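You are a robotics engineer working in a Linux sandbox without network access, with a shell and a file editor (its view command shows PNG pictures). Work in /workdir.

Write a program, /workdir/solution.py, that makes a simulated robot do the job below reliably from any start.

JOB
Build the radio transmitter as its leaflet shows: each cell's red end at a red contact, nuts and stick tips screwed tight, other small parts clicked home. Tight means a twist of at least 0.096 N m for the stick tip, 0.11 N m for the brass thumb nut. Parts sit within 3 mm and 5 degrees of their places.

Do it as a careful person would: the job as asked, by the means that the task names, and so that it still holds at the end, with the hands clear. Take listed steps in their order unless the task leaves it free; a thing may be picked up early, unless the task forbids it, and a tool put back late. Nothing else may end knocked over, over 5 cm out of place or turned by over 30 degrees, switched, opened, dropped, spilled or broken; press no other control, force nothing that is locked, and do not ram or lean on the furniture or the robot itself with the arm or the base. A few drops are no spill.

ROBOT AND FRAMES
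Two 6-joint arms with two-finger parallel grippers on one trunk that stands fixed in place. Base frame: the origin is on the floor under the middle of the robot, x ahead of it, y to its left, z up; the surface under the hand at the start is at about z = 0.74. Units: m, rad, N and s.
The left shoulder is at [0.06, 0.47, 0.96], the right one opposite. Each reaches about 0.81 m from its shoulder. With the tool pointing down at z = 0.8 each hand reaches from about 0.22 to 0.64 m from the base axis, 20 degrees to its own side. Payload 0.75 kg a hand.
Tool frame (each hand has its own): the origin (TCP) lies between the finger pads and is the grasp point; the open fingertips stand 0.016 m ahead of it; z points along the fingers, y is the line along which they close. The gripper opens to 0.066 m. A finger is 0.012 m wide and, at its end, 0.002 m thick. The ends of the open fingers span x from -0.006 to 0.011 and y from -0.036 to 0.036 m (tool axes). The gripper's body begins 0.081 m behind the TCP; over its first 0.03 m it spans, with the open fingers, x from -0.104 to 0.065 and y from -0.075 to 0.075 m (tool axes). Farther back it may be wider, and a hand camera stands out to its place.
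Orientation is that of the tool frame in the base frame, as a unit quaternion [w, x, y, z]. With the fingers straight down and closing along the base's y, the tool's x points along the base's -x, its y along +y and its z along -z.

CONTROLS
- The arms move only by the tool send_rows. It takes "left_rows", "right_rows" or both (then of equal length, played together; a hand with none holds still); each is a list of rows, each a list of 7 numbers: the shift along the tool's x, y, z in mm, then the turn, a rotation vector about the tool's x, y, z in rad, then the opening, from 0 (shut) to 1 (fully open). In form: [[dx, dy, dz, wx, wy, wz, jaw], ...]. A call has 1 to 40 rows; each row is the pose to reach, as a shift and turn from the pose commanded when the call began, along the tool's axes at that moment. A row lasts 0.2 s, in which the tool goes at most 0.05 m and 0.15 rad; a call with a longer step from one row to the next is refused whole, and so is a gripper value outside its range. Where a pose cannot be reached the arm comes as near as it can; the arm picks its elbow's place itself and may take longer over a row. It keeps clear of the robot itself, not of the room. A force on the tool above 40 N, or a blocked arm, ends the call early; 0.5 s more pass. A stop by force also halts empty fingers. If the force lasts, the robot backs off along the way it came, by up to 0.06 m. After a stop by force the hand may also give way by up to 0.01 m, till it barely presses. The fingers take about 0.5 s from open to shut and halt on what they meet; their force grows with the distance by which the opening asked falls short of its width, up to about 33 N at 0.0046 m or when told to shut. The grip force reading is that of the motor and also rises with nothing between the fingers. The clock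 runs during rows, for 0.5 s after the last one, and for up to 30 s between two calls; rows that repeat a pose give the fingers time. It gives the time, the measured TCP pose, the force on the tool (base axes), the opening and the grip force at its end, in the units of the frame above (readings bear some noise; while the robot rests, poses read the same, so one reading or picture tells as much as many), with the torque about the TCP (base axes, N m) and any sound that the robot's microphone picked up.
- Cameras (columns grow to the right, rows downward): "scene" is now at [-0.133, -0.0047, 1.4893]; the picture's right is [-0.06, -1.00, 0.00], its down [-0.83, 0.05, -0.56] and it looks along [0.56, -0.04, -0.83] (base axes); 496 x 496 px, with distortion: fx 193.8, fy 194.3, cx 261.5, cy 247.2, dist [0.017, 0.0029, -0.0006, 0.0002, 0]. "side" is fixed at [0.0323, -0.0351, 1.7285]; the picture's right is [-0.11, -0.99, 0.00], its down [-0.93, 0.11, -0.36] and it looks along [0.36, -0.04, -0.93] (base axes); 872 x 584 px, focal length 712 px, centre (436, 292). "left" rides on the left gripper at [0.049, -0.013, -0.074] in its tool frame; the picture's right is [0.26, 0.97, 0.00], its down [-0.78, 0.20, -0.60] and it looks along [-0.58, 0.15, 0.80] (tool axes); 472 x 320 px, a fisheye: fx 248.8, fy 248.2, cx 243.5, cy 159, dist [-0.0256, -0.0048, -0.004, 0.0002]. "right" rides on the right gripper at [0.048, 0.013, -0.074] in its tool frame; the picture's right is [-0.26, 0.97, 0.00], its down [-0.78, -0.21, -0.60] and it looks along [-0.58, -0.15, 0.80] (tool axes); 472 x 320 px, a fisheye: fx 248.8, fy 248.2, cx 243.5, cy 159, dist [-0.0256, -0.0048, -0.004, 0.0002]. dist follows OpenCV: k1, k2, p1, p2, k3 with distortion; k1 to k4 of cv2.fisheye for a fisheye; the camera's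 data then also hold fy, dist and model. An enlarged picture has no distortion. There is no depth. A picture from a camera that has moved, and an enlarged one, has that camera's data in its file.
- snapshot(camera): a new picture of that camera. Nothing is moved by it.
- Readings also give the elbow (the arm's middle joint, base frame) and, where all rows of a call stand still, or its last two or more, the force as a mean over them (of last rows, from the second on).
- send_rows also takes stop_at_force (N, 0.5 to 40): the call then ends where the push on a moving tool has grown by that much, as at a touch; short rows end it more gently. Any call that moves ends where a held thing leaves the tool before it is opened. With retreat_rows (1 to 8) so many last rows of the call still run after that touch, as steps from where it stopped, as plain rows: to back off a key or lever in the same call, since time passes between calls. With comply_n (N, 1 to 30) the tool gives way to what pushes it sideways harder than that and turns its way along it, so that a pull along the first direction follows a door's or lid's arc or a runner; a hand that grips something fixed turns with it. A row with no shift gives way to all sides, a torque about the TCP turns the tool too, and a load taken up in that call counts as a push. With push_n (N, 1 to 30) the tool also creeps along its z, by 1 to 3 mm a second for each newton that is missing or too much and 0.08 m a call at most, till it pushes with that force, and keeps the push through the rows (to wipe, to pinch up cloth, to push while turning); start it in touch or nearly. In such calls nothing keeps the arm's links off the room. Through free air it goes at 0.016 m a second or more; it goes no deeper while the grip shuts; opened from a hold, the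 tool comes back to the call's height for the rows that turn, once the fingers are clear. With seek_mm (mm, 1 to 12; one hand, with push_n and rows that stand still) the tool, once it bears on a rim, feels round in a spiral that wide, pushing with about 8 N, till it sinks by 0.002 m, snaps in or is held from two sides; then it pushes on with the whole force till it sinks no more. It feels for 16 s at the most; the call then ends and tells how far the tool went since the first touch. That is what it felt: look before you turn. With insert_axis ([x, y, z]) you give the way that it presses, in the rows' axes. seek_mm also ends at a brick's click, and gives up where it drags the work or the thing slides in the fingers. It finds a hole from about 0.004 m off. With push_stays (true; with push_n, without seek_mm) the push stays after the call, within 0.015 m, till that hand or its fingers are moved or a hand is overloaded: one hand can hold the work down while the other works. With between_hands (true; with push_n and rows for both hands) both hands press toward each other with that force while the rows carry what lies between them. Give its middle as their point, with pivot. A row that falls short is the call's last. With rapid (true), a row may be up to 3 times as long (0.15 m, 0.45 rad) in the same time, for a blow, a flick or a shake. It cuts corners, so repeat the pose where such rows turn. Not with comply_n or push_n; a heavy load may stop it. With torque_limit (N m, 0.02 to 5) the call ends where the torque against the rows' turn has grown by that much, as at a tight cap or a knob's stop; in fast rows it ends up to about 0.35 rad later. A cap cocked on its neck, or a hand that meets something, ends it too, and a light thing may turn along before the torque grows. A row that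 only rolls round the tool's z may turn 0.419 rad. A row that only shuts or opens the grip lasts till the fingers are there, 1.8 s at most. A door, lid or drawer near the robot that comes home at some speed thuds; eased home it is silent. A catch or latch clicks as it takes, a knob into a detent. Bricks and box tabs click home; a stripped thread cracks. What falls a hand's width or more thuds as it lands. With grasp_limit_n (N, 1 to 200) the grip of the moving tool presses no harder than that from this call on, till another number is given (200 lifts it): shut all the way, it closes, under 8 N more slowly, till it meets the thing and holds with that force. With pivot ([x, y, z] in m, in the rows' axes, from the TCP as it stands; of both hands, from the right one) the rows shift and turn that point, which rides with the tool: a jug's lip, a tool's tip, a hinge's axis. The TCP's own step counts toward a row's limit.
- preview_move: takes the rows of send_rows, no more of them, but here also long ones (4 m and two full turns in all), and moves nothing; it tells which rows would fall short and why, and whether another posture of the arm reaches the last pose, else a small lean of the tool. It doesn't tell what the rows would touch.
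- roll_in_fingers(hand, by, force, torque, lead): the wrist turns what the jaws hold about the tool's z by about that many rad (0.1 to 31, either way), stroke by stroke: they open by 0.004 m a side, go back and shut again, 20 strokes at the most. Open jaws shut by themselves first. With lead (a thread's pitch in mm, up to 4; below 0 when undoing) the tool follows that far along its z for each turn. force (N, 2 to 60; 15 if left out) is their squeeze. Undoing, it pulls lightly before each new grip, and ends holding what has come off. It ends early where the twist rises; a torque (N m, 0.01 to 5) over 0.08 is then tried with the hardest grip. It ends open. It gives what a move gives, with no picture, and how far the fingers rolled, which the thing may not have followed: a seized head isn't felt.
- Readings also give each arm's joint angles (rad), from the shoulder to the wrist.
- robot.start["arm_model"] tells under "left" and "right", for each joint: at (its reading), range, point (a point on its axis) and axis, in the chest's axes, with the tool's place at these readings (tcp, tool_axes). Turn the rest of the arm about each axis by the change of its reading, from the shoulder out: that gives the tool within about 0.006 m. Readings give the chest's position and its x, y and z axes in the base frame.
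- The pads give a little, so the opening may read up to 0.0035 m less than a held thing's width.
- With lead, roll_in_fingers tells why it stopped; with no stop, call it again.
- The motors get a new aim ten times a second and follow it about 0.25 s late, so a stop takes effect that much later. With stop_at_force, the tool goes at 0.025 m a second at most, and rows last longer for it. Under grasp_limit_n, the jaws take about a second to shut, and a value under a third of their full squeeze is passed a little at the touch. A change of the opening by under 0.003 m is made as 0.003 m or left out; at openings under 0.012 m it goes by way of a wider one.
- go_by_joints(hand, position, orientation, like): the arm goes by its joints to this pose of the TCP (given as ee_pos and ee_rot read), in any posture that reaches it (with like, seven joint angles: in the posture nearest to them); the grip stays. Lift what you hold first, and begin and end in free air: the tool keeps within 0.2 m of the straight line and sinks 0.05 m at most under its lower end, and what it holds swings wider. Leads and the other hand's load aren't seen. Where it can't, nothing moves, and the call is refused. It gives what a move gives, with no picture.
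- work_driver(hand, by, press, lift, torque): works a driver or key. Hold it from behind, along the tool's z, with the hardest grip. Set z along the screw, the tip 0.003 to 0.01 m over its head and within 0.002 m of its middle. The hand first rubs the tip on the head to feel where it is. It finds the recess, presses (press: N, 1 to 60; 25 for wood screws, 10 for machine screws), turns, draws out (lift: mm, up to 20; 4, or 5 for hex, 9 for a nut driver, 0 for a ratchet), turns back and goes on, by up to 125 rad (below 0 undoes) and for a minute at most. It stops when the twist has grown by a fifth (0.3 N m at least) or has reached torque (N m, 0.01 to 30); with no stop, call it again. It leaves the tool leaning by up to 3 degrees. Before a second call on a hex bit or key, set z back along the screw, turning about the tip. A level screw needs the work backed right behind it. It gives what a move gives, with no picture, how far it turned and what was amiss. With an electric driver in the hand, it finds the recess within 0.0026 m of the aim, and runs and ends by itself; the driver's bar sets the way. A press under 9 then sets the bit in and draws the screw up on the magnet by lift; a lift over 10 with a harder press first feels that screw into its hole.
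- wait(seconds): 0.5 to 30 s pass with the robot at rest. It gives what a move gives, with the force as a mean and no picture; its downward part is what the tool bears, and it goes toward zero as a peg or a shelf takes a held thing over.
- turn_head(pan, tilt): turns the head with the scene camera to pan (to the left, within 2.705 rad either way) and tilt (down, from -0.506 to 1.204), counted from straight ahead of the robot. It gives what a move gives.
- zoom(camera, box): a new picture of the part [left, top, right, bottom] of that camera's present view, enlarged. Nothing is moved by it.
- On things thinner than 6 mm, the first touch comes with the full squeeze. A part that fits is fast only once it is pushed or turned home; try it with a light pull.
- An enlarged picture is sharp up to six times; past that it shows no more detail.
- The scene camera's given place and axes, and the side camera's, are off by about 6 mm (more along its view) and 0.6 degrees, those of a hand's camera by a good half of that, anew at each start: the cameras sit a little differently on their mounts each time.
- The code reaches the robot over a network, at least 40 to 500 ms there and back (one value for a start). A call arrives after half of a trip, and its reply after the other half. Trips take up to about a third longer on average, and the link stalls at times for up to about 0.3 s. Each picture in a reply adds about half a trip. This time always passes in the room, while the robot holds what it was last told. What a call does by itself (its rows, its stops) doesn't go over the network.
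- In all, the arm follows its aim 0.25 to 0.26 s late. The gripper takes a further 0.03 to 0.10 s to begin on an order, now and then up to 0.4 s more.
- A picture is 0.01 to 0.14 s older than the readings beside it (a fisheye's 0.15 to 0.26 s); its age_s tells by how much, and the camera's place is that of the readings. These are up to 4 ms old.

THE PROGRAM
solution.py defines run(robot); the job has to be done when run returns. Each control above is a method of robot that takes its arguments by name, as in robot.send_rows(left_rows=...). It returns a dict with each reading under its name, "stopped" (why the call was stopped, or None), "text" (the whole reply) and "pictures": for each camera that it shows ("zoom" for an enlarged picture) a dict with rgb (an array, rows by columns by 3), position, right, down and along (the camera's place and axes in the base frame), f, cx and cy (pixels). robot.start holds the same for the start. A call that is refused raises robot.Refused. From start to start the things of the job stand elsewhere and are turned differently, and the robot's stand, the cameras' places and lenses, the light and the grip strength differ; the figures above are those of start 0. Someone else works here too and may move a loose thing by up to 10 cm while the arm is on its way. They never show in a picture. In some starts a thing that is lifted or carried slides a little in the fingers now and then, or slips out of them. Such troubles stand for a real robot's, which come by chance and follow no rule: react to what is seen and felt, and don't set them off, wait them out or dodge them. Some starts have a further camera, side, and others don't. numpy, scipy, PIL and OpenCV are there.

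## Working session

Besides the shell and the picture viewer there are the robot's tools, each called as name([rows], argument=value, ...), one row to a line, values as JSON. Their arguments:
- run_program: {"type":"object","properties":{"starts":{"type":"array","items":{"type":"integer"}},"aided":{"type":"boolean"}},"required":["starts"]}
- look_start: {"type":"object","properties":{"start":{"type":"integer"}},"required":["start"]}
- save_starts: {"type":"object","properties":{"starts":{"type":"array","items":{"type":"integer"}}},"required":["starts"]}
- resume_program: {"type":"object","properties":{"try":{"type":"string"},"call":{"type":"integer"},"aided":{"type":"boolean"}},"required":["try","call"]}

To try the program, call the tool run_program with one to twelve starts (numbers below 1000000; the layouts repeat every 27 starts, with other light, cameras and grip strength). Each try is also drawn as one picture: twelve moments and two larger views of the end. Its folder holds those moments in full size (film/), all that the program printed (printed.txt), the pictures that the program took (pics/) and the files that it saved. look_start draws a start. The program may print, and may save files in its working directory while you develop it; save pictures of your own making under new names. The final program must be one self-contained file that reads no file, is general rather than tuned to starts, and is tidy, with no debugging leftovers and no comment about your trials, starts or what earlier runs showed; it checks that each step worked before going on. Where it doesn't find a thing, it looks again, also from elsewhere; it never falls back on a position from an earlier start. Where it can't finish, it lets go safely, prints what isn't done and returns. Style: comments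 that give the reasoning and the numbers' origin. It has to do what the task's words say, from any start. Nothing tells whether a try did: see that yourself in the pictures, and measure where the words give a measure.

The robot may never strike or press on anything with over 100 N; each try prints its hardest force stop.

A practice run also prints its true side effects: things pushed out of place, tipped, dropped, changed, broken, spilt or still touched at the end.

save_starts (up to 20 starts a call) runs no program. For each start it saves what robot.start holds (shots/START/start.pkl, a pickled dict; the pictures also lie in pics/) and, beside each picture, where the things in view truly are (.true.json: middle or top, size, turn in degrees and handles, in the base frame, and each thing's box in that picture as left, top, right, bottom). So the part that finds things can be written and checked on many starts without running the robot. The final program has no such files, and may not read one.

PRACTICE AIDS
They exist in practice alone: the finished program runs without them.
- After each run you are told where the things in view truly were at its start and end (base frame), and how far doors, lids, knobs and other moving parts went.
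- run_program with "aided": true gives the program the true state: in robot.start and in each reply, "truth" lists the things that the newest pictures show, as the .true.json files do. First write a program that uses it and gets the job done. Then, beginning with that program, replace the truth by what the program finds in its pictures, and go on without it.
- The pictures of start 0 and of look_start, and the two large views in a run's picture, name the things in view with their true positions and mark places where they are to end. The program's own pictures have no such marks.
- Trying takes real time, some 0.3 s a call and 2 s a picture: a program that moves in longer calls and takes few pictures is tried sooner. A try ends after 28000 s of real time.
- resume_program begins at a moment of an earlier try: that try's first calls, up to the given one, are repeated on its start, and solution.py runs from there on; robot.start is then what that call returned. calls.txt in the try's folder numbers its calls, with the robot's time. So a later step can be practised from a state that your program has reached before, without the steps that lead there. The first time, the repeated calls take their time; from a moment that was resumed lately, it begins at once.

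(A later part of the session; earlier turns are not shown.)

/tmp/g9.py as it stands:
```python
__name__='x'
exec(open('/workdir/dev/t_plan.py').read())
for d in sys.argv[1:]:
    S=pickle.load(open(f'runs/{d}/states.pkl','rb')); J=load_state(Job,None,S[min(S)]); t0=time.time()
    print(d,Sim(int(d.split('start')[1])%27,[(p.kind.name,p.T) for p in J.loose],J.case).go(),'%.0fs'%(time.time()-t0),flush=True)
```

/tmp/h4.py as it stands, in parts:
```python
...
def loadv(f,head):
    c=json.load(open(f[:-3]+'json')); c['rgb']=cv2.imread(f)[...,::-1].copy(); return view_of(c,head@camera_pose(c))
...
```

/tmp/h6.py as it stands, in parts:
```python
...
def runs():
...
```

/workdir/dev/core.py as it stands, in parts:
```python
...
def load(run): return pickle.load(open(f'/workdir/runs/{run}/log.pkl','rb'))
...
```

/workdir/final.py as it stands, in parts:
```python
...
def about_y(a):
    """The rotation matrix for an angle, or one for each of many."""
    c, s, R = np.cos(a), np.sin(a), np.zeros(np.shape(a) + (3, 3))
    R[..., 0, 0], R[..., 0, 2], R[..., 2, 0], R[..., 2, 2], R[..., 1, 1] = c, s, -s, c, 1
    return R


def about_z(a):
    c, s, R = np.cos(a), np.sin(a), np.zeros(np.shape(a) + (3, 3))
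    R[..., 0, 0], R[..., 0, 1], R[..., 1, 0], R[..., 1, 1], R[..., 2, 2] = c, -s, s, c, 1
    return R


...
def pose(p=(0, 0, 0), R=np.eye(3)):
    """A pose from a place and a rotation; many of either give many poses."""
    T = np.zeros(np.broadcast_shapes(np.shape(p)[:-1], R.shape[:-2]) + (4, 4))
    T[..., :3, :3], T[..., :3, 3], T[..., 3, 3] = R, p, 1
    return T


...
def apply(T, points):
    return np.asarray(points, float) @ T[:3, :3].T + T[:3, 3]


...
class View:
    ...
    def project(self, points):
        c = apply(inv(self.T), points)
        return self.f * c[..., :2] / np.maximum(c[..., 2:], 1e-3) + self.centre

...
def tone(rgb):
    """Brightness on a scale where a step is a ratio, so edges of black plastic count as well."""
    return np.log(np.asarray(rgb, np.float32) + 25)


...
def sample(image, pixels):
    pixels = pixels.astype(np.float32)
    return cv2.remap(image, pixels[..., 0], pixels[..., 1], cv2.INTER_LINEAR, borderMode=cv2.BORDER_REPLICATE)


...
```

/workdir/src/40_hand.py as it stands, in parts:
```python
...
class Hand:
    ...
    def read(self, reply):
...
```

```bash
cd /workdir && cat src/80_job.py && grep -n "SURROUNDINGS\|clicked" src/*.py dev/t_plan.py /tmp/g9.py; cat /tmp/h6.py /tmp/h4.py | head -70
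```

```text
# ----------------------------------------------------------------------------------------------
# The job.
# ----------------------------------------------------------------------------------------------

class Job(Fitter):
    def __init__(self, robot):
        super().__init__(robot)
        self.shaken, self.trouble = False, None     # whether the last step ended in trouble, and the last one met

    def attempt(self, step, *arguments):
        """Do a step, from a safe state; False if it met trouble."""
        try:
            if self.shaken:
                self.recover()
            self.shaken = False
            step(*arguments)
        except (Trouble, self.robot.Refused, ValueError) as trouble:     # the last: a fit to a hopeless picture
            trace.fault(trouble)
            self.shaken, self.trouble = True, trouble
        return not self.shaken

    def recover(self):
        """Leave what is held in its seat or where it came from, and take the hands clear."""
        for hand in self.hands:
            hand.call('wait', seconds=0.5)
        hold = self.hold
        if hold and hold.hand.width > 2 and self.lodged(Part(hold.kind, hold.T)) is None:
            # Should the way back fail as well, the part is set down wherever it is then.
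            tool, hold.origin = hold.origin, None
            if tool is None:
                corners = apply(hold.hand.T, hold.corners)
                tool = shifted(hold.hand.T, -(corners[:, 2] - self.terrain().under(corners)).min() * EZ)
            self.travel(hold.hand, shifted(tool, 30 * EZ), hold.corners)
            self.put(tool)
        elif hold and hold.hand.width > 2:
            self.let_go()
        self.hold = None
        for hand in self.hands:
            if hand.opening < hand.width - 1:
                hand.relax()
                hand.set_jaws(hand.width + 8, 3)
        self.park()

    def prepare(self):
        frame = self.find_board()
        for hand in self.hands:
            hand.model = Calibration(hand.side, inv(frame) @ pose(SHOULDERS[hand.side]))
        self.overview()
        case = self.case
        for hand in self.hands:
            self.calibrate(hand)
        self.overview()
        if self.case is not case:
            raise Trouble('the case has moved while the arms were measured on it')

    def secure(self):
        """Move inwards what lies along the board's front edge, where the first jolt could roll it off the table."""
        self.overview()
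        for part in sorted(self.loose, key=lambda part: part.kind.radius):
            if not part.kind.symmetry and abs(part.T[1, 2]) > 0.8 and abs(part.middle[0] - BOARD_X[0]) < 7:
                self.move_aside(part)

    def bring_in_reach(self):
        """If a seat or a part behind the case is hard to reach, draw the case nearer, by less than 5 cm."""
        if not self.of_kind(COVER):
            self.search(COVER)
        now = case_price(self.hands, self.case, self.loose)
        if now > 1.5:
            places = [pose(about_z(bearing * DEG) @ EX * distance, about_z(turn * DEG))
                      for distance in (25, 38) for bearing in (150, 180) for turn in (0, 7)]
            prices = [case_price(self.hands, place, self.loose) + 0.02 * np.linalg.norm(place[:3, 3]) for place in places]
            trace('case places', now, np.round(prices, 1))
            if min(prices) < now:
                self.slide_case(places[np.argmin(prices)])

    # ---- choosing ----

    def free_seats(self, kind):
        return [seat for seat in kind.seats
                if not any(part.kind is kind and np.linalg.norm(part.T[:3, 3] - seat[:3, 3]) < 10 for part in self.fitted)]

    def lodged(self, part):
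        """The free seat in which a loose part stands, past its rim; None if it stands in none."""
        for seat in self.free_seats(part.kind):
            off = gap(nearest_twin(self.case @ seat, part.T, part.kind.symmetry), part.T)
            if np.hypot(*off[:2]) < 3.5 and -4 < off[2] < part.kind.entry - 0.5 and np.linalg.norm(off[3:]) < 10 * DEG:
                return seat
        return None

    def in_the_way(self, part, seat, plan):
        """The loose parts that lie on that seat, keep the hand from it, or would be hard to take once this part is in it."""
        home, found = self.case @ seat, []
        seated = [(part.kind.mesh, home)]
        for other in self.loose:
            if other is not part and np.linalg.norm(other.middle - home[:3, 3]) < 140 + part.kind.radius:
                now, then = (hardship(self.hands, self.terrain(other, extra=extra), other.kind, other.T)
                             for extra in ((), seated))
                covered = terrain_of(seated).under(apply(other.T, skin(other.kind.pieces, 5)), -2).max() > 0
                freed = Plan(self.hands, self.terrain(part, other), part.kind, home) if plan.least > 5 else plan
                if covered or freed.least < plan.least - 2 or then > np.clip(now + 0.5, 1, 2.5):
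                    found.append(other)
        return found

    def choose(self, kind):
        """The part of this kind and the seat that are the least trouble, the plan, and what is in the way."""
        options = []
        for part, seat in itertools.product(self.of_kind(kind), self.free_seats(kind)):
            plan = Plan(self.hands, self.terrain(part), kind, self.case @ seat)
            others = self.in_the_way(part, seat, plan)
            options.append((plan.best_grip(part.T, self.terrain(part), self.rng)[0] + 3 * len(others), part, seat, plan, others))
        trace('options', [(round(float(o[0]), 1), o[1].middle.round().astype(int).tolist(), round(o[2][1, 3]), len(o[4])) for o in options])
        return min(options, key=lambda option: option[0])[1:]

    def hides_case(self, part):
        """Whether this is the cover and it lies on the case; beside it, their middles are at least 132 mm apart."""
        return part.kind is COVER and np.hypot(*(part.middle - self.case[:3, 3])[:2]) < 130

    def nearer_hand(self, part):
        return min(self.hands, key=lambda hand: np.linalg.norm(part.middle - hand.model.base[:3, 3]))

    # ---- fitting ----

    def carry(self, part, plan):
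        """Take a part one step along a plan; gives it where it is let go, the hand, and whether that is its seat."""
        kind = part.kind
        price, hand = plan.best_grip(part.T, self.terrain(part), self.rng)[:2]
        hand = hand if np.isfinite(price) else self.nearer_hand(part)
        if kind is COVER and not self.hides_case(part):
            self.measure_case(hand)
        self.measure(part, hand)
        price, hand, part.T, G, width = plan.best_grip(part.T, self.terrain(part), self.rng)
        trace('grip', price, hand.side, (part.T @ G)[:3, 3], (part.T @ G)[:3, 2], width)
        if not np.isfinite(price):
            self.shove(part)
            raise Trouble(f'there is no way to take the {kind.name}')
        self.take(hand, part, G, width)
        hold = self.hold
        for _ in range(3):
            price, T, is_seat = plan.best_release(hold, centred(kind, G, width))
            trace('release', price, is_seat, T[:3, 3], T[:3, 2], (T @ hold.G)[:3, 2])
            if not np.isfinite(price):
                raise Trouble(f'the {kind.name} cannot be set down as it is held')
            corners = hold.corners
            self.travel(hand, shifted(T @ hold.G, (kind.entry + 16 if is_seat else 25) * EZ), corners)
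            self.look_at_hold()
            if np.abs(hold.corners - corners).max() < 2:        # or else it has slid on the way
                break
        if not is_seat:
            return self.put(T @ hold.G), hand, False
        self.seat(inv(self.case) @ T)
        return self.let_go(), hand, True

    def move_aside(self, part, extra=()):
        """Set a part down where there is room, also for these extra things, and where it has a good way to its seat."""
        plan = Plan(self.hands, self.terrain(part, extra=extra), part.kind, self.case @ self.free_seats(part.kind)[0])
        plan.bar_seat()
        self.carry(part, plan)

    def finish(self, part, hand, seat):
        """Bring a part that stands in its seat home and see that it is; False if it has to come out again."""
        kind = part.kind
        for looks in (1, 2, 3, 4):
            if not self.examine(part, hand, seat) and not part.fast:
                self.loose.remove(part)
                raise Trouble(f'the {kind.name} is not in its seat')
            # Of the 3 mm and 5 degrees that are allowed, about a third is kept for the cameras' error.
            distance, angle = mismatch(self.case @ seat, part.T, kind.symmetry)
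            home, proud = distance < 2 and angle < 3.5 * DEG, part.T[2, 3] - seat[2, 3]
            # Heights are seen to 0.4 mm; a thread that seemed tight a whole turn above its seat is tried again.
            if kind.twist and proud > 0.9 and looks < 3:
                part.fast = False
            if home and (part.fast or not (kind.clicks or kind.twist)):
                break
            if looks == 4:
                # What is all the way down after being pressed or turned so often is left as it is.
                if not (part.fast or (kind.clicks or kind.twist) and home and proud < 0.9):
                    return False
                print(f'Doubtful: the {kind.name} seems {distance:.1f} mm and {angle / DEG:.0f} degrees off,',
                      'though it is fast.' if part.fast else 'but was not felt to go home.')
            elif not part.fast:
                if self.lodged(part) is None:
                    return False
                if kind.twist or kind.clicks:
                    hand = self.screw(part, seat) if kind.twist else self.press(part, seat)
        self.loose.remove(part)
        self.fitted.append(Part(kind, nearest_twin(seat, inv(self.case) @ part.T, kind.symmetry)))
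        return True

    def fit_one(self, kind):
        """Bring a loose part of this kind home, or else move aside one that is in its way."""
        if all(self.lodged(part) is None for part in self.of_kind(kind)):
            self.overview()
        trace.mark(kind.name)
        if not self.of_kind(kind):
            self.search(kind)
        for part in self.of_kind(kind):
            seat = self.lodged(part)
            if seat is not None and self.finish(part, self.nearer_hand(part), seat):
                return
        part, seat, plan, others = self.choose(kind)
        if others:
            self.move_aside(others[0], [(kind.mesh, self.case @ seat)])
            return
        for _ in range(5):
            if self.hides_case(part):       # which may have moved under it, and has to be seen first
                self.move_aside(part)
                return
            part, hand, seated = self.carry(part, plan)
            if seated and self.finish(part, hand, seat):
                return

    def build(self):
        if not any(self.attempt(self.prepare) for _ in range(3)):
            return
        for step in (self.secure, self.bring_in_reach):
            any(self.attempt(step) for _ in range(3))
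        for kind in LEAFLET:
            for _ in range(8 + 6 * len(kind.seats)):
                if self.missing(kind):
                    self.attempt(self.fit_one, kind)
            if self.missing(kind):      # the later steps rest on this one
                return


def run(robot):
    job = Job(robot)
    job.build()
    any(job.attempt(job.park) for _ in range(3))
    undone = [f'{job.missing(kind)} x {kind.name}' for kind in LEAFLET if job.missing(kind)]
    print(f'Not done: {", ".join(undone)}. The last trouble: {job.trouble}.' if undone else 'The transmitter is built.')
src/15_kit.py:65:SURROUNDINGS = Mesh([Piece(oblong(280, -10, 240, 620, TABLE), oblong(360, -10, 80, 620, 250), 'table'),
src/40_hand.py:131:        self.clicked = False                # whether a click was heard since this was last cleared
src/40_hand.py:153:        self.clicked = self.clicked or any(sound in reply['text'] for sound in ('snap', 'click'))
src/50_planning.py:271:    things, worst = [(BOARD, IDENTITY), (SURROUNDINGS, IDENTITY), (CASE, case)], 1
src/60_bench.py:15:    fast: bool = False      # whether it has clicked, or been screwed tight
src/60_bench.py:50:        return terrain_of(self.things(*without) + [(SURROUNDINGS, IDENTITY), *extra])
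src/70_skills.py:123:        hand, part = hold.hand, Part(hold.kind, hold.T, hold.hand.clicked)
src/70_skills.py:134:        self.hold.hand.clicked = False
src/70_skills.py:225:            tool, hand.clicked = case @ local @ hold.G, False
src/70_skills.py:256:            if hand.clicked or height < -3:
src/70_skills.py:279:        hand.clicked = False
src/70_skills.py:283:        part.fast = part.fast or hand.clicked
__name__='x'
exec(open('/tmp/h4.py').read())
def runs():
    seen=set()
    for d in sorted(glob.glob('runs/0[34]*_start*'))[::-1]:
        n=int(d.split('start')[1].split('_')[0]); fs=sorted(glob.glob(d+'/pics/*zoom*.png'))
        if n in seen or not os.path.exists(d+'/states.pkl') or not fs or not fs[0].endswith('005_zoom.png'): continue
        try: S=pickle.load(open(d+'/states.pkl','rb')); head=pickle.loads(S[min(S)])['head']
        except Exception as e: continue
        if min(S)>400: continue
        seen.add(n); yield d,n,head,fs
exec(open('/workdir/dev/core2.py').read())
import json
def loadv(f,head):
    c=json.load(open(f[:-3]+'json')); c['rgb']=cv2.imread(f)[...,::-1].copy(); return view_of(c,head@camera_pose(c))
def ortho(v,z=-8):
    X,Y=np.meshgrid(np.arange(420,-260,-1.25),np.arange(620,-620,-1.25),indexing='ij'); im=sample(v.rgb,v.project(np.stack([X,Y,0*X+z],-1)))
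    im=np.ascontiguousarray(im)
    for x in range(-200,401,100):
        r=int((420-x)/1.25); cv2.line(im,(0,r),(im.shape[1],r),(255,0,0),1); cv2.putText(im,str(x),(2,r-2),0,.4,(255,0,0),1)
    for y in range(-600,601,100):
        c=int((620-y)/1.25); cv2.line(im,(c,0),(c,im.shape[0]),(255,0,0),1); cv2.putText(im,str(y),(c+2,12),0,.4,(255,0,0),1)
    return im
if __name__=='__main__':
    J=state('047_start164',401); f=sorted(glob.glob('runs/047_start164/pics/*zoom*.png'))[0]; print(f)
    v=loadv(f,J.head); print(v.T[:3,3],v.size); cv2.imwrite('/tmp/m.png',ortho(v)[...,::-1])
```

```bash
cd /workdir && cat src/70_skills.py
```

```text
# ----------------------------------------------------------------------------------------------
# Handling one part: take it, set it down, seat it, press it, screw it on, and check it.
# ----------------------------------------------------------------------------------------------

@dataclass
class Hold:
    """A part in a hand; G is the tool's pose in the part's frame, origin the tool's pose when it gripped."""
    hand: Hand
    kind: Kind
    G: np.ndarray
    width: float
    origin: np.ndarray

    @property
    def T(self):
        return self.hand.T @ inv(self.G)

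    @property
    def foot(self):
        """The point of the part that has to find its place, in the tool frame."""
        return apply(inv(self.G), self.kind.middle * (self.kind is CELL))

    @property
    def corners(self):
        return apply(inv(self.G), skin(self.kind.pieces, 15))


def centred(kind, G, width):
    """The grip G as the closing pads leave it: square to the faces that they meet, with the part midway."""
    grips = grips_of(kind)
    candidates = (twins(kind, 72)[:, None] @ grips.G[grips.width == width]).reshape(-1, 4, 4)
    like = candidates[np.argmax(np.einsum('nij,ij->n', candidates[:, :3, :3], G[:3, :3]))]
    R = swing(G[:3, 1], like[:3, 1]) @ G[:3, :3]
    pad = apply(G, PAD)
    return pose(pad - R[:, 1] * (R[:, 1] @ (pad - like[:3, 3])) - R @ PAD, R)


def roomy_opening(terrain, tools, width):
    """The widest opening of the jaws that costs nothing more at these tool poses than a narrow one."""
    openings = [min(round(width + extra), round(JAW_OPEN)) for extra in (14, 9, 5)]
    prices = [terrain.crowding(np.array(tools), hand_shape(opening)).max() for opening in openings]
    return next(opening for opening, price in zip(openings, prices) if price <= prices[-1] + 0.15)


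def spans(hand, width):
    """Whether the jaws are as wide as this; the pads give, so they read about 1.1 mm less."""
    return abs(hand.width + 1.1 - width) < 2.7


class Fitter(Bench):
    def __init__(self, robot):
        super().__init__(robot)
        self.hold = None

    # ---- taking and leaving ----

    def rise(self, hand):
        hand.move(self.raised(hand, hand.T, hand.T[2, 3] + 30), 0.25)

    def approach(self, hand, part, G, width):
        """Bring the open fingers round the part, after a last look from just above it."""
        kind, tool = part.kind, part.T @ G
        self.park(but=hand)
        slew = angle_between(G[:3, 1], centred(kind, G, width)[:3, 1])
        hand.set_jaws(roomy_opening(self.terrain(part), [tool], slewed_width(width, slew)))
        above = apply(part.T, kind.corners)[:, 2].max() - apply(tool, fingers(hand.opening).points)[:, 2].min()
        # Pads that lean come down along their own plane, or the lower one would land on the part.
        up = (EZ - tool[2, 1] * tool[:3, 1]) / (1 - tool[2, 1] ** 2)
        self.travel(hand, shifted(tool, min(above + 14, 45) * up))
        hand.rest(2)
        shot = self.shot(hand, part.middle, 2 * kind.radius + 25, part)
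        fit = fit_in([shot], kind.mesh, part.T, spread([1.5, 1.5, 0.4], min(3, 60 / kind.radius)))
        merit = merit_of(kind, [shot], self.ground(), fit.T)
        trace('last look', kind.name, fit.match, fit.count, merit, gap(part.T, fit.T)[:3], gap(part.T, fit.T)[3:] / DEG)
        trace.keep('last look', shots=[shot], kind=kind.name, T=part.T, found=fit.T, things=self.things(part) + [(fingers(hand.width), hand.T)])
        # Glare and shade may spoil either the colours or the edges, but not both.
        if fit.match < (0.3 if merit > 0.1 else 0.4 if merit > -0.4 else 0.6):
            raise Trouble(f'the {kind.name} has moved')
        part.T = nearest_twin(fit.T, part.T, kind.symmetry)
        if hand.settle(part.T @ G, PAD, 0.3, 1.0, up)[2] > 3.5:
            raise Trouble(f'the fingers are held up above the {kind.name}')

    @staticmethod
    def grip(hand, kind, width):
        hand.set_jaws(0, 3)
        if not spans(hand, width):
            hand.rest(3)
        trace('gripped', hand.width, width)
        if not spans(hand, width):
            raise Trouble(f'the grip on the {kind.name} is {hand.width:.0f} mm wide, not {width:.0f}')

    def take(self, hand, part, G, width):
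        self.approach(hand, part, G, width)
        self.grip(hand, part.kind, width)
        self.hold = Hold(hand, part.kind, centred(part.kind, inv(part.T) @ hand.T, width), width, hand.T)
        self.loose.remove(part)
        self.rise(hand)
        self.look_at_hold()

    def look_at_hold(self):
        """Find how the part sits in the fingers now, and give the view."""
        hold = self.hold
        hand, kind = hold.hand, hold.kind
        hand.rest(2)
        if not spans(hand, hold.width):
            raise Trouble(f'the {kind.name} has slipped')
        shot = self.shot(hand, apply(hold.T, kind.middle), 2 * kind.radius + 20)
        # Between flat pads it can only slide along them and turn about the line on which they close.
        pads = pose(apply(hand.T, PAD), hand.T[:3, :3])
        still, slid = (fit_in([shot], kind.mesh, hold.T, spread([mm, 0.4, mm], [0.8, degrees, 0.8], pads, hold.T))
                       for mm, degrees in ((0.8, 2), (3.5, 9)))
        fit = slid if slid.match > still.match + 0.08 else still
        trace('in hand', kind.name, still.match, slid.match, fit.count, gap(hold.G, inv(fit.T) @ hand.T) / np.repeat([1, DEG], 3))
        trace.keep('in hand', shots=[shot], kind=kind.name, T=hold.T, found=fit.T, things=self.things() + [(fingers(hand.width), hand.T)])
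        if fit.match < 0.25:
            raise Trouble(f'the {kind.name} does not show in the fingers as it should')
        hold.G = inv(nearest_twin(fit.T, hold.T, kind.symmetry)) @ hand.T
        return shot.view

    def let_go(self):
        """Open and rise; the part counts as loose till it is found to be home."""
        hold = self.hold
        hand, part = hold.hand, Part(hold.kind, hold.T, hold.hand.clicked)
        hand.relax()
        self.hold = None
        self.loose.append(part)
        hand.set_jaws(roomy_opening(self.terrain(part), [hand.T], hold.width), 4)
        self.rise(hand)
        return part

    def put(self, tool):
        """From above, set the held part down where the tool has this pose."""
        self.hold.hand.settle(tool, self.hold.foot, 0, 3)
        self.hold.hand.clicked = False
        return self.let_go()

    # ---- sliding ----

    def shove(self, part):
        """With the shut fingers, push a part that no grip can get at 25 mm along, towards more room."""
        kind, others, options = part.kind, self.terrain(part), []
        outline, spots = apply(part.T, skin(kind.pieces, 3)), free_spots(others, kind)[0]
        middle = outline.mean(0)
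        for way in about_z(np.arange(0, 360, 30) * DEG + self.rng.random()) @ EX:
            if way[0] < 0 and middle[0] + 25 * way[0] < BOARD_X[0] + 20:       # the table ends 38 mm beyond the board
                continue
            goal, ahead = shifted(part.T, 25 * way), np.vstack([outline + d * way for d in (8, 16, 25)])
            price = (3 * (others.under(ahead) > ahead[:, 2] + 2).any() + 0.4 * hardship(self.hands, others, kind, goal)
                     + 0.04 * np.linalg.norm(spots - middle - 25 * way, axis=1).min())
            in_line = outline[np.abs((outline - middle) @ np.cross(EZ, way)) < 7]
            for gap_behind in (6, 14):
                reach = ((middle - in_line) @ way).max() + gap_behind
                start, step = middle - reach * way, (gap_behind + 25) * way
                start[2] = max(others.under(np.linspace(start, start + step), 4).max(), outline[:, 2].min()) + 3.5
                tools, prices = poke_prices(self.hands, self.terrain(), start)
                prices = (prices + poke_prices(self.hands, others, start + step)[1]) / 2
                side, k = np.unravel_index(prices.argmin(), prices.shape)
                if start[2] < outline[:, 2].max() - 3:
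                    options.append((price + prices.min(), self.hands[side], tools[k], pokes()[1][k], step, goal))
        price, hand, tool, point, step, goal = min(options, key=lambda option: option[0], default=[np.inf] * 6)
        trace('shove', price, step, goal[:3, 3] if options else 0, tool[:3, 2] if options else 0)
        if np.isfinite(price):
            self.park(but=hand)
            hand.set_jaws(0, 3)
            self.travel(hand, shifted(tool, 30 * EZ))
            hand.settle(tool, point, 0, 2)
            hand.move(shifted(tool, step), 0.1)
            hand.move(shifted(tool, 0.8 * step + 5 * EZ), 0.1)
            part.T = goal
            self.rise(hand)

    def slide_case(self, goal):
        """Slide the empty case along the board to another pose."""
        grips = grips_of(EMPTY_CASE)
        prices = holding_prices(self.hands, self.terrain(), self.case[None], grips)[:, 0]
        if not np.isfinite(prices.min()):
            raise Trouble('there is no way to take hold of the case')
        side, k = np.unravel_index(prices.argmin(), prices.shape)
        hand, width = self.hands[side], grips.width[k]
        self.measure_case(hand)
        tool = self.case @ grips.G[k]
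        hand.set_jaws(width + 8)
        self.travel(hand, shifted(tool, 30 * EZ))
        hand.settle(tool, PAD, 0.3, 1.0)
        self.grip(hand, EMPTY_CASE, width)
        tool = hand.T
        hand.move(goal @ inv(self.case) @ tool, 0.05, load=-2 * EZ)
        hand.relax()
        self.place_case(hand.T @ inv(tool) @ self.case)
        hand.set_jaws(width + 8, 4)
        self.rise(hand)

    # ---- seating ----

    def case_as_seen(self, views, covering, doubt=spread([2.5, 2.5, 0.8], [0.25, 0.25, 1.5])):
        """The case's pose as one hand's camera has it from one place, with these things before it; None if it isn't there."""
        backdrops = [Drawing(view, [(BOARD, IDENTITY)] + covering) for view in views]
        fit = align(views, self.assembly(), self.case, doubt, backdrops)
        trace('case', fit.match, fit.count, gap(self.case, fit.T)[:3], gap(self.case, fit.T)[3:] / DEG)
        trace.keep('case', shots=views, mesh=self.assembly(), T=self.case, found=fit.T, things=[(BOARD, IDENTITY)] + covering)
        return fit.T if fit.match > 0.45 and fit.count > 120 else None

    def measure_case(self, hand):
        middle = apply(self.case, (0, 0, 15))
        self.go_to_view(hand, self.terrain(), middle, 60, (), 185, 10)
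        covering = [(part.kind.mesh, part.T) for part in self.loose] + [(fingers(hand.width), hand.T)]
        case = self.case_as_seen([hand.look(middle, 240)], covering)
        if case is None:
            raise Trouble('the case is not where it was')
        self.place_case(case)

    def seat(self, local):
        """From above, bring the held part into its place, given in the case's frame, and push it home."""
        hold = self.hold
        hand, kind = hold.hand, hold.kind
        for _ in range(3):
            views = [self.look_at_hold(), hand.look(apply(self.case, local[:3, 3] / 2), 260)]
            case = self.case_as_seen(views, [(kind.mesh, hold.T), (fingers(hand.width), hand.T)])
            if case is not None:
                self.place_case(case)
            elif kind is COVER:         # it hides the case, which has been looked at just before
                case = self.case
            else:
                raise Trouble('the case is not where it was')
            tool, hand.clicked = case @ local @ hold.G, False
            hand.settle(tool, hold.foot, kind.entry + 2.5, 0.6)
            if self.sink(hand, tool, hold.foot, kind.entry - 1.5):
                # Beyond about 20 N the part slides in the fingers.
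                self.push(hand, tool, hold.foot, range(8, 21, 3) if kind.clicks else ())
                return
            hand.move(shifted(hand.T, 16 * EZ), 0.25)
        raise Trouble(f'the {kind.name} does not go in')

    @staticmethod
    def sink(hand, tool, point, rim):
        """Go down by feel till something bears. If a point of the tool is then still rim mm too high, feel round."""
        aim, tries = tool, 0
        for _ in range(50):
            height = (apply(hand.T, point) - apply(tool, point))[2]
            if height < -3 or hand.bears and height < rim:
                return True
            if hand.bears:
                tries += 1
                if tries > 16:
                    break
                aim = shifted(tool, about_z(1.1 * tries) @ EX * (0.6 + 0.1 * tries))
            hand.inch(aim, point, 0 if hand.bears else 1.5)
            trace('sink', apply(hand.T, point) - apply(tool, point), gap(tool, hand.T)[3:] / DEG, hand.force, tries)
        return False

    @staticmethod
    def push(hand, tool, point, forces):
        """Press straight down, harder step by step, till a click is heard."""
        for force in forces:
            height = (apply(hand.T, point) - apply(tool, point))[2]
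            if hand.clicked or height < -3:
                break
            hand.move(shifted(tool, (height - 0.5) * EZ), load=-force * EZ, hold=2)
            trace('push', force, apply(hand.T, point) - apply(tool, point), hand.force, hand.width)

    def press(self, part, seat):
        """Press a part that stands in its seat home with the shut fingers, on the middle of its top."""
        kind, home = part.kind, self.case @ seat
        top = np.r_[part.middle[:2], apply(home, kind.corners)[:, 2].max()]
        proud = apply(part.T, kind.corners)[:, 2].max() - top[2]
        tools, prices = poke_prices(self.hands, self.terrain(part), top)
        if not np.isfinite(prices.min()):
            raise Trouble(f'there is no way to press the {kind.name}')
        side, k = np.unravel_index(prices.argmin(), prices.shape)
        hand, point = self.hands[side], pokes()[1][k]
        self.park(but=hand)
        hand.set_jaws(0, 3)
        self.travel(hand, shifted(tools[k], (proud + 20) * EZ))
        hand.rest(2)
        # This posture has its own small error, which the part's place as seen from here takes out.
        shot = self.shot(hand, part.middle, 2 * kind.radius + 25, part)
        fit = fit_in([shot], kind.mesh, part.T, spread([1.2, 1.2, 0.3], 0.3))
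        tool = shifted(tools[k], (fit.T - part.T)[:3, 3] * (fit.match > 0.4))
        hand.clicked = False
        hand.settle(tool, point, proud + 2.5, 0.7)
        self.sink(hand, tool, point, np.inf)
        self.push(hand, tool, point, range(8, 33, 4))
        part.fast = part.fast or hand.clicked
        hand.relax()
        self.rise(hand)
        return hand

    # ---- screwing ----

    def best_stroke(self, part):
        """The hand, the grip and the run of poses that screw a part on with the least ado."""
        grips, terrain, found = grips_of(part.kind), self.terrain(part), []
        for hand, k in itertools.product(self.hands, np.flatnonzero(grips.G[:, 2, 2] < -0.6)):
            poses, price = widest_stroke(hand, terrain, part.kind, pose(part.T[:3, 3]), grips.G[k], grips.width[k])
            if len(poses) > 2:
                found.append((price + 2 * grips.price[k] + 16 / (len(poses) - 1), hand, grips.G[k], poses))
        if not found:
            raise Trouble(f'there is no room to turn the {part.kind.name}')
        trace('stroke', [(f[0], f[1].side, f[2][:3, 2], len(f[3])) for f in [min(found, key=lambda f: f[0])]])
        return min(found, key=lambda f: f[0])[1:]

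    def follow_case(self, hand, part):
        """Look at the case past the fingers, which are round the part; gives how far it has turned clockwise."""
        before, place = self.case, part.T[:3, 3]
        case = self.case_as_seen([hand.look((place + before[:3, 3]) / 2, 260)],
                                 [(part.kind.mesh, part.T), (fingers(hand.width), hand.T)],
                                 spread([1.2, 1.2, 0.6], [0.25, 0.25, 4], pose(place), before))
        if case is None:
            raise Trouble('the case is not where it was')
        self.place_case(case)
        part.T = pose(apply(self.case @ inv(before), place), part.T[:3, :3])
        return -gap(before, self.case)[5]

    def stroke(self, hand, part, G, span, left, twists):
        """Turn the gripped part, which is left mm from its seat, through one stroke; True once it is tight.

        The twists that are felt are added to the list.
        """
        start, angle, along = part.T, 0.0, 0.0
        while angle < span - 0.01:
            # From the first touch the twist grows by 0.05 N m with each notch.
            notches = 1 if max(twists) > 0.07 else 2 if left - PITCH * angle / (2 * np.pi) < 0.9 else 4
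            angles = np.minimum(angle + NOTCH * np.arange(1, notches + 1), span)
            # The push keeps the thread in touch and the case on the board.
            hand.follow([hand.model.joints(T) for T in start @ pose(R=about_z(-angles)) @ G], load=-4 * EZ)
            # Only the last joint runs freely enough to tell the twist; its own friction is 0.025 N m.
            twists.append((-hand.torque @ forward(hand.q)[:3, 2] - 0.025) / -G[2, 2])
            angle = angles[-1]
            trace('turn', angle / DEG, twists[-1], hand.force[2], hand.width)
            # The case stands loose, and it takes 0.2 N m to turn it along.
            if twists[-1] > 0.07:
                along += self.follow_case(hand, part)
            # A free thread reads 0.07 N m at most. On a tight one the pads stick and slip, so the readings jump.
            if np.sum(np.array(twists) > part.kind.twist + 0.025) >= 3 or along > 3 * DEG:
                return True
        return False

    def screw(self, part, seat):
        """Turn a part that stands on its thread, stroke by stroke, till it is tight; gives the hand that did it."""
        kind, width, twists = part.kind, part.kind.pinches[0][2], [0.0]
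        hand, G, poses = self.best_stroke(part)
        left, span, part.T = part.T[2, 3] - seat[2, 3], (len(poses) - 1) * NOTCH, poses[0]
        self.approach(hand, part, G, width)
        opening = hand.opening
        while True:
            part.T = pose((*part.T[:2, 3], seat[2, 3] + max(left, 0)), poses[0, :3, :3])
            self.grip(hand, kind, width)
            part.fast = self.stroke(hand, part, G, span, left, twists)
            left -= PITCH * span / (2 * np.pi)
            hand.relax()
            hand.set_jaws(opening, 3)
            if part.fast or left < -2 * PITCH:
                break
            back = part.T @ pose(6 * EZ, about_z(np.arange(-span, 0.01, NOTCH))) @ G
            hand.follow([hand.model.joints(T) for T in back], hold=3)
            self.follow_case(hand, part)
            trace('height', (inv(self.case) @ part.T)[:3, 3], left, max(twists))
            hand.settle(part.T @ G, PAD, 0.3, 1.0)
        self.rise(hand)
        return hand

    # ---- checking ----

    def examine(self, part, hand, seat):
        """Sets the pose of a part at its seat from two sides, each time against the case; False if it isn't there."""
        kind, shots = part.kind, []
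        for _ in range(2):
            self.go_to_view(hand, self.terrain(part), part.middle, min(kind.radius, 30), [s.view for s in shots],
                            165 + 0.4 * kind.radius)
            views = [hand.look(part.middle, 2 * kind.radius + 45), hand.look(apply(self.case, seat[:3, 3] / 2), 260)]
            case = self.case_as_seen(views, [(kind.mesh, part.T), (fingers(hand.width), hand.T)])
            if case is not None:
                if not shots:
                    self.place_case(case)
                views[0].T = self.case @ inv(case) @ views[0].T
            shots.append(Shot(views[0], Drawing(views[0], self.things(part) + [(fingers(hand.width), hand.T)])))
        fit = max((fit_in(shots, kind.mesh, T, spread([1, 1, 2.5], min(2, 60 / kind.radius)), 0.3)
                   for T in (part.T, nearest_twin(self.case @ seat, part.T, kind.symmetry))), key=lambda f: f.match)
        trace('examined', kind.name, fit.match, fit.count, gap(nearest_twin(self.case @ seat, fit.T, kind.symmetry), fit.T) / np.repeat([1, DEG], 3))
        trace.keep('examined', shots=shots, kind=kind.name, T=part.T, found=fit.T, things=self.things(part))
        if fit.match > 0.4:
            part.T = fit.T
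        return fit.match > 0.4
```

```bash
cd /workdir && sed -n 255,306p src/50_planning.py && grep -n "def mosaic" -A22 src/20_vision.py && sed -n 120,175p src/40_hand.py && python3 /tmp/h4.py
```

```text
            return self.best_release(hold, meant)
        return total.min(), self.poses[total.argmin()], total.argmin() < self.seats


def widest_stroke(hand, terrain, kind, T, G, width):
    """The longest run of twins of a round part's pose, clockwise from above, through which a grip can turn it."""
    poses = T @ twins(kind, 48)[::-1]
    price = awkwardness(hand, poses @ G) + terrain.crowding(poses @ G, hand_shape(round(width + 9)))
    fine = np.tile(price < min(price.min() + 0.7, 10), 2)
    lengths = [np.argmin(np.r_[fine[k:k + 44], False]) for k in range(48)]
    run = (np.argmax(lengths) + np.arange(max(lengths))) % 48
    return poses[run], price[run].mean() if len(run) else np.inf


def case_price(hands, case, loose):
    """How ill the empty case stands at a pose: the price of its worst seat, and of loose parts that it makes hard to take."""
    things, worst = [(BOARD, IDENTITY), (SURROUNDINGS, IDENTITY), (CASE, case)], 1
    bare = Terrain(things)
    hard = sum(max(hardship(hands, bare, part.kind, part.T) - 1, 0) for part in loose if np.linalg.norm(part.middle) < 160)
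    cover = next(part for part in loose if part.kind is COVER)
    for kind in LEAFLET:
        for seat in kind.seats:
            prices = holding_prices(hands, Terrain(things), case @ seat @ twins(kind, 24), grips_of(kind))
            if kind is COVER:       # the board has no room to hand it across
                prices = np.maximum(prices.min((1, 2)), taking_prices(hands, bare, COVER, cover.T)[2].min((1, 2)))
            worst = max(worst, prices.min())
            things.append((kind.mesh, case @ seat))
    return worst + hard


@functools.cache
def pokes():
    """Attitudes of the shut hand, slanted up to 55 degrees: the turn, the lowest point of its fingers, and a price."""
    bearing, slant, roll = np.mgrid[0:360:15, 0:56:5, 0:360:45].reshape(3, -1) * DEG
    turns, ends = about_z(bearing) @ about_y(np.pi - slant) @ about_z(roll), oblong(3.75, 0, 10.5, 4.4, 16)
    shares = np.exp(-2 * (turns[:, 2] @ ends.T))
    return turns, shares @ ends / shares.sum(1, keepdims=True), (slant / (40 * DEG)) ** 2 + 0.3 * np.abs(np.cos(roll))


def poke_prices(hands, terrain, spot):
    """The tool poses that put the shut fingers on a spot, and each one's price for each hand."""
    turns, points, price = pokes()
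    tools = pose(spot - np.einsum('nij,nj->ni', turns, points), turns)
    prices = np.array([price + awkwardness(hand, tools) for hand in hands])
    some = np.flatnonzero(np.isfinite(prices).any(0))
    prices[:, some] += terrain.crowding(tools[some], hand_shape(0))
    return tools, prices


def hardship(hands, terrain, kind, T):
    """How hard a part is to take, up to 7: the least price, lowered by every other grip that is nearly as good."""
    return -0.5 * np.log(np.exp(-taking_prices(hands, terrain, kind, T)[2].min(1) / 0.5).sum() + 1e-6)
271:def mosaic(views, middle, size):
272-    """One view from several that were taken from the same place, looking at a point."""
273-    eye = views[0].T[:3, 3]
274-    along = unit(middle - eye)
275-    right = unit(np.cross(along, EZ))
276-    whole = View(np.zeros((size[1], size[0], 3), np.uint8), max(v.f for v in views), (size[0] - 1) / 2, (size[1] - 1) / 2,
277-                 pose(eye, np.c_[right, np.cross(along, right), along]))
278-    rays = np.dstack([*np.meshgrid(*((np.arange(n) - c) / whole.f for n, c in zip(size, whole.centre))), np.ones(size[::-1])])
279-    rgb, best = np.zeros(whole.rgb.shape), np.zeros(size[::-1])
280-    for view in views:
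281-        pixels = view.project(apply(whole.T, 1000 * rays))
282-        inset = np.minimum(pixels, np.array(view.size) - 1 - pixels).min(2)
283-        rgb[inset > best], best = sample(view.rgb, pixels)[inset > best], np.maximum(inset, best)
284-    rgb[best == 0] = PAINTS['table']
285-    return View(rgb.astype(np.uint8), whole.f, *whole.centre, whole.T)
                information += rate.T @ weight @ rate
                pull += rate.T @ weight @ miss
            self.cov = np.linalg.inv(information)
            self.x = self.x + self.cov @ pull


class Hand:
    def __init__(self, robot, side):
        self.robot, self.side = robot, side
        self.lens = robot.start['pictures'][side]
        self.model = Calibration(side, pose(SHOULDERS[side]))
        self.clicked = False                # whether a click was heard since this was last cleared
        self.read(robot.start)
        self.aim = self.q.copy()            # the joint angles last commanded, as far as known
        self.astray = True                  # whether the aim is only guessed, as after a stop
        self.opening = self.width
        self.way = np.zeros(6)              # each joint's last direction, 0 where it is not known

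    # ---- readings ----

    def read(self, reply):
        side = self.side
        coarse = np.delete(reply[side + '_joint angles'], 2) * JOINT_SIGNS[side]
        w, x, y, z = reply[side + '_ee_rot']
        told = pose(1000 * np.array(reply[side + '_ee_pos']) - SHOULDERS[side],
                    Rotation.from_quat([x, y, z, w]).as_matrix())
        # Joint and tool readings are rounded differently; together they are finer than either.
        weight = np.r_[np.full(3, 1 / 0.2), np.full(3, 1 / 0.0008)]
        self.q = coarse + np.linalg.lstsq(np.vstack([jacobian(coarse) * weight[:, None], np.eye(6) / 0.0006]),
                                          np.r_[gap(forward(coarse), told) * weight, np.zeros(6)], rcond=None)[0]
        self.width = 1000 * reply[side + '_gripper_width']
        self.force = np.array(reply.get(side + '_mean force', reply[side + '_contact_force']))
        self.torque = np.array(reply[side + '_ft_torque'])
        self.clicked = self.clicked or any(sound in reply['text'] for sound in ('snap', 'click'))
        trace.heard(reply)

    def call(self, name, **arguments):
        try:
            reply = getattr(self.robot, name)(**arguments)
        except self.robot.Refused as refusal:
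            raise Trouble(f'the {self.side} arm refused: {refusal}') from None
        self.read(reply)
        return reply

    @property
    def T(self):
        return self.model.tool(self.q)

    # ---- moving ----

    def play(self, aims, openings=None):
        """Send one row for each of these joint aims."""
        openings = [self.opening] * len(aims) if openings is None else openings
        while aims:
            rows, origin = [], inv(forward(self.aim))
            for q, opening in zip(aims[:40], openings):
runs/047_start164/pics/005_zoom.png
[-621.2    25.03  752.25] (496, 496)
```

View /tmp/m.png

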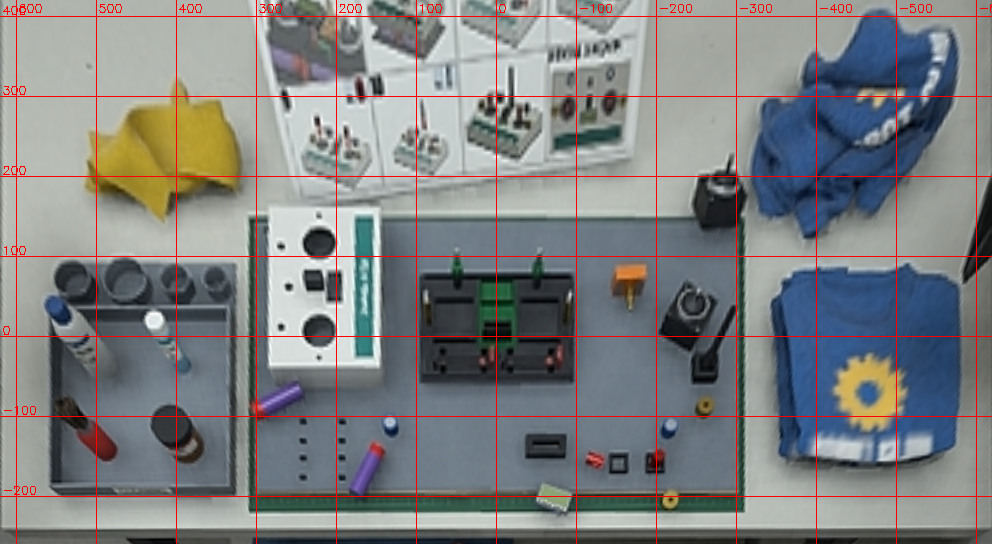

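```bash
cd /workdir && python3 - <<'E'
import json,glob
f=sorted(glob.glob('shots/*/pics/*scene.true.json'))
print(len(f))
d=json.load(open(f[0]))
d=d if isinstance(d,list) else d.get('things',d)
print([ (t['name']) for t in d])
E
grep -n "^def align" -A62 src/20_vision.py; grep -n "^def tone" -A4 src/*.py; grep -n "^def sample" -A8 src/*.py; grep -n "^class View" -A32 src/20_vision.py
```

```text
37
['stick unit', 'stick unit', 'transmitter cover', 'lithium cell', 'stick tip', 'trim knob', 'brass thumb nut', 'lithium cell', 'stick tip', 'trim knob', 'brass thumb nut', 'display module', 'radio module', 'transmitter aerial', 'grey project board', 'transmitter case']
222:def align(views, mesh, T, cov, backdrops=None, play=0.0, seek=True):
223-    """The mesh's pose that fits the views, starting from T with covariance cov.
224-
225-    backdrops holds, for each view, a Drawing of everything else, which may hide parts of the mesh.
226-    Each camera may be about play mm off its given place.
227-    """
228-    backdrops = backdrops or [None] * len(views)
229-    start, prior, rng = T, np.linalg.inv(cov + 1e-12 * np.eye(6)), np.random.default_rng(0)
230-    slips, play = np.zeros((len(views), 3)), max(play, 1e-3)
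231-
232-    def edges(reach):
233-        found = [Edges(v, mesh, shifted(T, s), Drawing(v, [(mesh, shifted(T, s))], b), reach)
234-                 for v, b, s in zip(views, backdrops, slips)]
235-        return {k: e for k, e in enumerate(found) if e.count}
236-
237-    sets = edges(7)
238-    if seek and sets:
239-        rates = np.vstack([e.offsets(T)[1] for e in sets.values()])
240-        doubt = np.sqrt(np.percentile(np.sum(rates @ (cov + spread(play, 0)) * rates, 1), 80))
241-        T = nudged(T, search(list(edges(int(np.clip(3 * doubt, 6, 60))).values()), T, cov, rng))
242-        if play > 0.1 and len(views) > 1:
243-            for k, e in edges(int(np.clip(3 * play * np.abs(rates[:, :3]).max(), 6, 30))).items():
244-                slips[k] = search([e], T, spread(play, 0), rng)[:3]
245-        sets = edges(7)
246-    for widths in ((2.5, 1.8, 1.3, 1.0), (1.5, 1.0, 0.8, 0.8)):
247-        count = sum(e.count for e in sets.values())
248-        if count < 8:
249-            return Fit(start, cov, 0.0, 0)
250-        for width in widths:
251-            information = np.eye(6 + slips.size) / play ** 2
252-            information[:6, :6] = prior
253-            pull, hits = np.r_[prior @ gap(T, start), -slips.ravel() / play ** 2], 0
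254-            for k, e in sets.items():
255-                moved, rate = e.offsets(shifted(T, slips[k]))
256-                rate = np.c_[rate, np.kron(np.eye(len(views))[k], rate[:, :3])]
257-                found, score = e.nearest_step(moved, width)
258-                weight = score / (1 + ((found - moved) / (0.7 * width)) ** 2) ** 2
259-                # Neighbouring points err together (blur, bevels), so each counts as 1.5 px of noise.
260-                information += rate.T * weight @ rate / 1.5 ** 2
261-                pull += rate.T @ (weight * (found - moved)) / 1.5 ** 2
262-                hits += np.sum((score > 0.35) & (np.abs(found - moved) < 1.3))
263-            after = np.linalg.inv(information)
264-            step = after @ pull
265-            T, slips = nudged(T, step[:6]), slips + step[6:].reshape(-1, 3)
266-        if widths[0] > 2:
267-            sets = edges(7)
268-    return Fit(T, after[:6, :6], hits / count, count)
269-
270-
271-def mosaic(views, middle, size):
272-    """One view from several that were taken from the same place, looking at a point."""
273-    eye = views[0].T[:3, 3]
274-    along = unit(middle - eye)
275-    right = unit(np.cross(along, EZ))
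276-    whole = View(np.zeros((size[1], size[0], 3), np.uint8), max(v.f for v in views), (size[0] - 1) / 2, (size[1] - 1) / 2,
277-                 pose(eye, np.c_[right, np.cross(along, right), along]))
278-    rays = np.dstack([*np.meshgrid(*((np.arange(n) - c) / whole.f for n, c in zip(size, whole.centre))), np.ones(size[::-1])])
279-    rgb, best = np.zeros(whole.rgb.shape), np.zeros(size[::-1])
280-    for view in views:
281-        pixels = view.project(apply(whole.T, 1000 * rays))
282-        inset = np.minimum(pixels, np.array(view.size) - 1 - pixels).min(2)
283-        rgb[inset > best], best = sample(view.rgb, pixels)[inset > best], np.maximum(inset, best)
284-    rgb[best == 0] = PAINTS['table']
src/20_vision.py:35:def tone(rgb):
src/20_vision.py-36-    """Brightness on a scale where a step is a ratio, so edges of black plastic count as well."""
src/20_vision.py-37-    return np.log(np.asarray(rgb, np.float32) + 25)
src/20_vision.py-38-
src/20_vision.py-39-
src/20_vision.py:98:def sample(image, pixels):
src/20_vision.py-99-    pixels = pixels.astype(np.float32)
src/20_vision.py-100-    return cv2.remap(image, pixels[..., 0], pixels[..., 1], cv2.INTER_LINEAR, borderMode=cv2.BORDER_REPLICATE)
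src/20_vision.py-101-
src/20_vision.py-102-
src/20_vision.py-103-class Edges:
src/20_vision.py-104-    """Points on the visible edges of a mesh, each with the picture's profile across its edge."""
src/20_vision.py-105-
src/20_vision.py-106-    def __init__(self, view, mesh, T, drawing, reach, most=700):
6:class View:
7-    """An undistorted picture and the camera's pose T (x right, y down, z along its sight)."""
8-
9-    def __init__(self, rgb, f, cx, cy, T):
10-        self.rgb, self.f, self.centre, self.T = rgb, f, np.array([cx, cy]), T
11-        self.size = rgb.shape[1::-1]
12-        self.smooth = cv2.GaussianBlur(rgb.astype(np.float32), (0, 0), 0.7)
13-
14-    def project(self, points):
15-        c = apply(inv(self.T), points)
16-        return self.f * c[..., :2] / np.maximum(c[..., 2:], 1e-3) + self.centre
17-
18-    def ray(self, pixel):
19-        return self.T[:3, :3] @ unit(np.r_[(np.asarray(pixel) - self.centre) / self.f, 1])
20-
21-    def on_level(self, pixel, z):
22-        d = self.ray(pixel)
23-        return self.T[:3, 3] + d * (z - self.T[2, 3]) / d[2]
24-
25-    def inside(self, pixels, margin=0):
26-        return np.all((pixels >= margin) & (pixels <= np.array(self.size) - 1 - margin), axis=-1)
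27-
28-    def shrunk(self, share):
29-        size = np.round(np.array(self.size) * share).astype(int)
30-        share = size[0] / self.size[0]
31-        return View(cv2.resize(self.rgb, tuple(size), interpolation=cv2.INTER_AREA), self.f * share,
32-                    *((self.centre + 0.5) * share - 0.5), self.T)
33-
34-
35-def tone(rgb):
36-    """Brightness on a scale where a step is a ratio, so edges of black plastic count as well."""
37-    return np.log(np.asarray(rgb, np.float32) + 25)
38-
```

```bash
cd /workdir && cat > /tmp/h9.py <<'E'
exec(open('/tmp/h6.py').read())
LEAN=about_y(29*DEG)
def outline(grow):
    a=np.linspace(0,1,40)
    pts=np.vstack([np.c_[0*a,(2*a-1)*210,0*a-grow]]+[np.c_[0*a,0*a+s*(210+grow),300*a] for s in (1,-1)])
    return pts@LEAN.T+TABLE*EZ
def find_leaflet(view,w):
    light = tone(view.smooth).mean(2)
    printed = np.tanh(np.abs(cv2.Laplacian(light, cv2.CV_32F)) / 0.03)
    across, up = np.mgrid[-210:211:14, 0:301:14]
    card = (np.stack([0 * up, across, up], -1) @ LEAN.T + TABLE * EZ).reshape(-1,3)
    x, y, yaw = np.mgrid[170:231:3, -80:81:4, -12:13:1].reshape(3, -1)
    Ts=pose(np.c_[x, y, 0 * x], about_z(yaw * DEG))
    def seen(im,p): return sample(im, view.project(p @ Ts[:,:3,:3].transpose(0,2,1)+Ts[:,None,:3,3]))
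    edge=np.tanh((seen(light,outline(-4))-seen(light,outline(4)))/0.06).mean(1)
    s=edge+w*seen(printed,card).mean(1)
    k=s.argmax()
    return Ts[k],edge[k]
out=[];ims=[]
for d,n,head,fs in runs():
    v=loadv(fs[0],head); t=time.time(); T,e=find_leaflet(v,float(sys.argv[1])); t=time.time()-t
    out.append((n%27,*T[:2,3].round(),round(np.degrees(np.arctan2(T[1,0],T[0,0])),1),e))
    im=v.rgb.copy(); cv2.polylines(im,[v.project(apply(T,np.array([(0,210,0),(0,-210,0),(0,-210,300),(0,210,300)])@LEAN.T+TABLE*EZ)).round().astype(np.int32)],True,(255,0,0)); ims.append(im[60:215,120:380])
print(t,' | '.join('%d: %d %d %.0f° %.2f'%o for o in sorted(out)))
ims=ims[:10]
cv2.imwrite('/tmp/m.png',np.vstack([np.hstack(ims[:5]),np.hstack(ims[5:])])[...,::-1])
E
sed -i '1i import sys' /tmp/h9.py; python3 /tmp/h9.py 2
```

```text
1.8662688732147217 0: 173 -52 -2° 0.94 | 0: 173 -52 -2° 0.95 | 0: 173 -52 -2° 0.95 | 1: 176 -12 -3° 0.97 | 1: 179 -12 -3° 0.94 | 2: 197 40 8° 0.87 | 2: 197 40 8° 0.89 | 2: 197 40 8° 0.90 | 3: 209 -28 -5° 0.91 | 3: 212 -28 -6° 0.96 | 4: 188 -36 -2° 0.97 | 4: 191 -36 -2° 0.96 | 5: 170 56 -2° 0.75 | 6: 188 -52 0° 0.97 | 7: 197 -60 1° 0.92 | 8: 170 80 3° 0.65 | 9: 203 -12 1° 0.95 | 11: 182 -36 1° 0.94 | 12: 170 -52 -1° 0.88 | 13: 197 -12 -7° 0.91 | 13: 197 -12 -7° 0.97 | 13: 197 -12 -7° 0.98 | 14: 197 -20 2° 0.89 | 15: 179 32 -1° 0.94 | 15: 179 32 -1° 0.95 | 16: 170 -80 1° 0.92 | 16: 170 -80 1° 0.95 | 17: 206 8 7° 0.96 | 17: 206 8 7° 0.96 | 19: 188 -40 -5° 0.94 | 21: 185 0 -1° 0.94 | 21: 185 0 -1° 0.98 | 21: 188 0 0° 0.93 | 23: 185 68 -4° 0.95 | 24: 185 16 -3° 0.94 | 24: 185 20 -4° 0.95 | 25: 194 -20 -2° 0.94 | 26: 182 12 4° 0.96 | 26: 182 12 4° 0.96
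```

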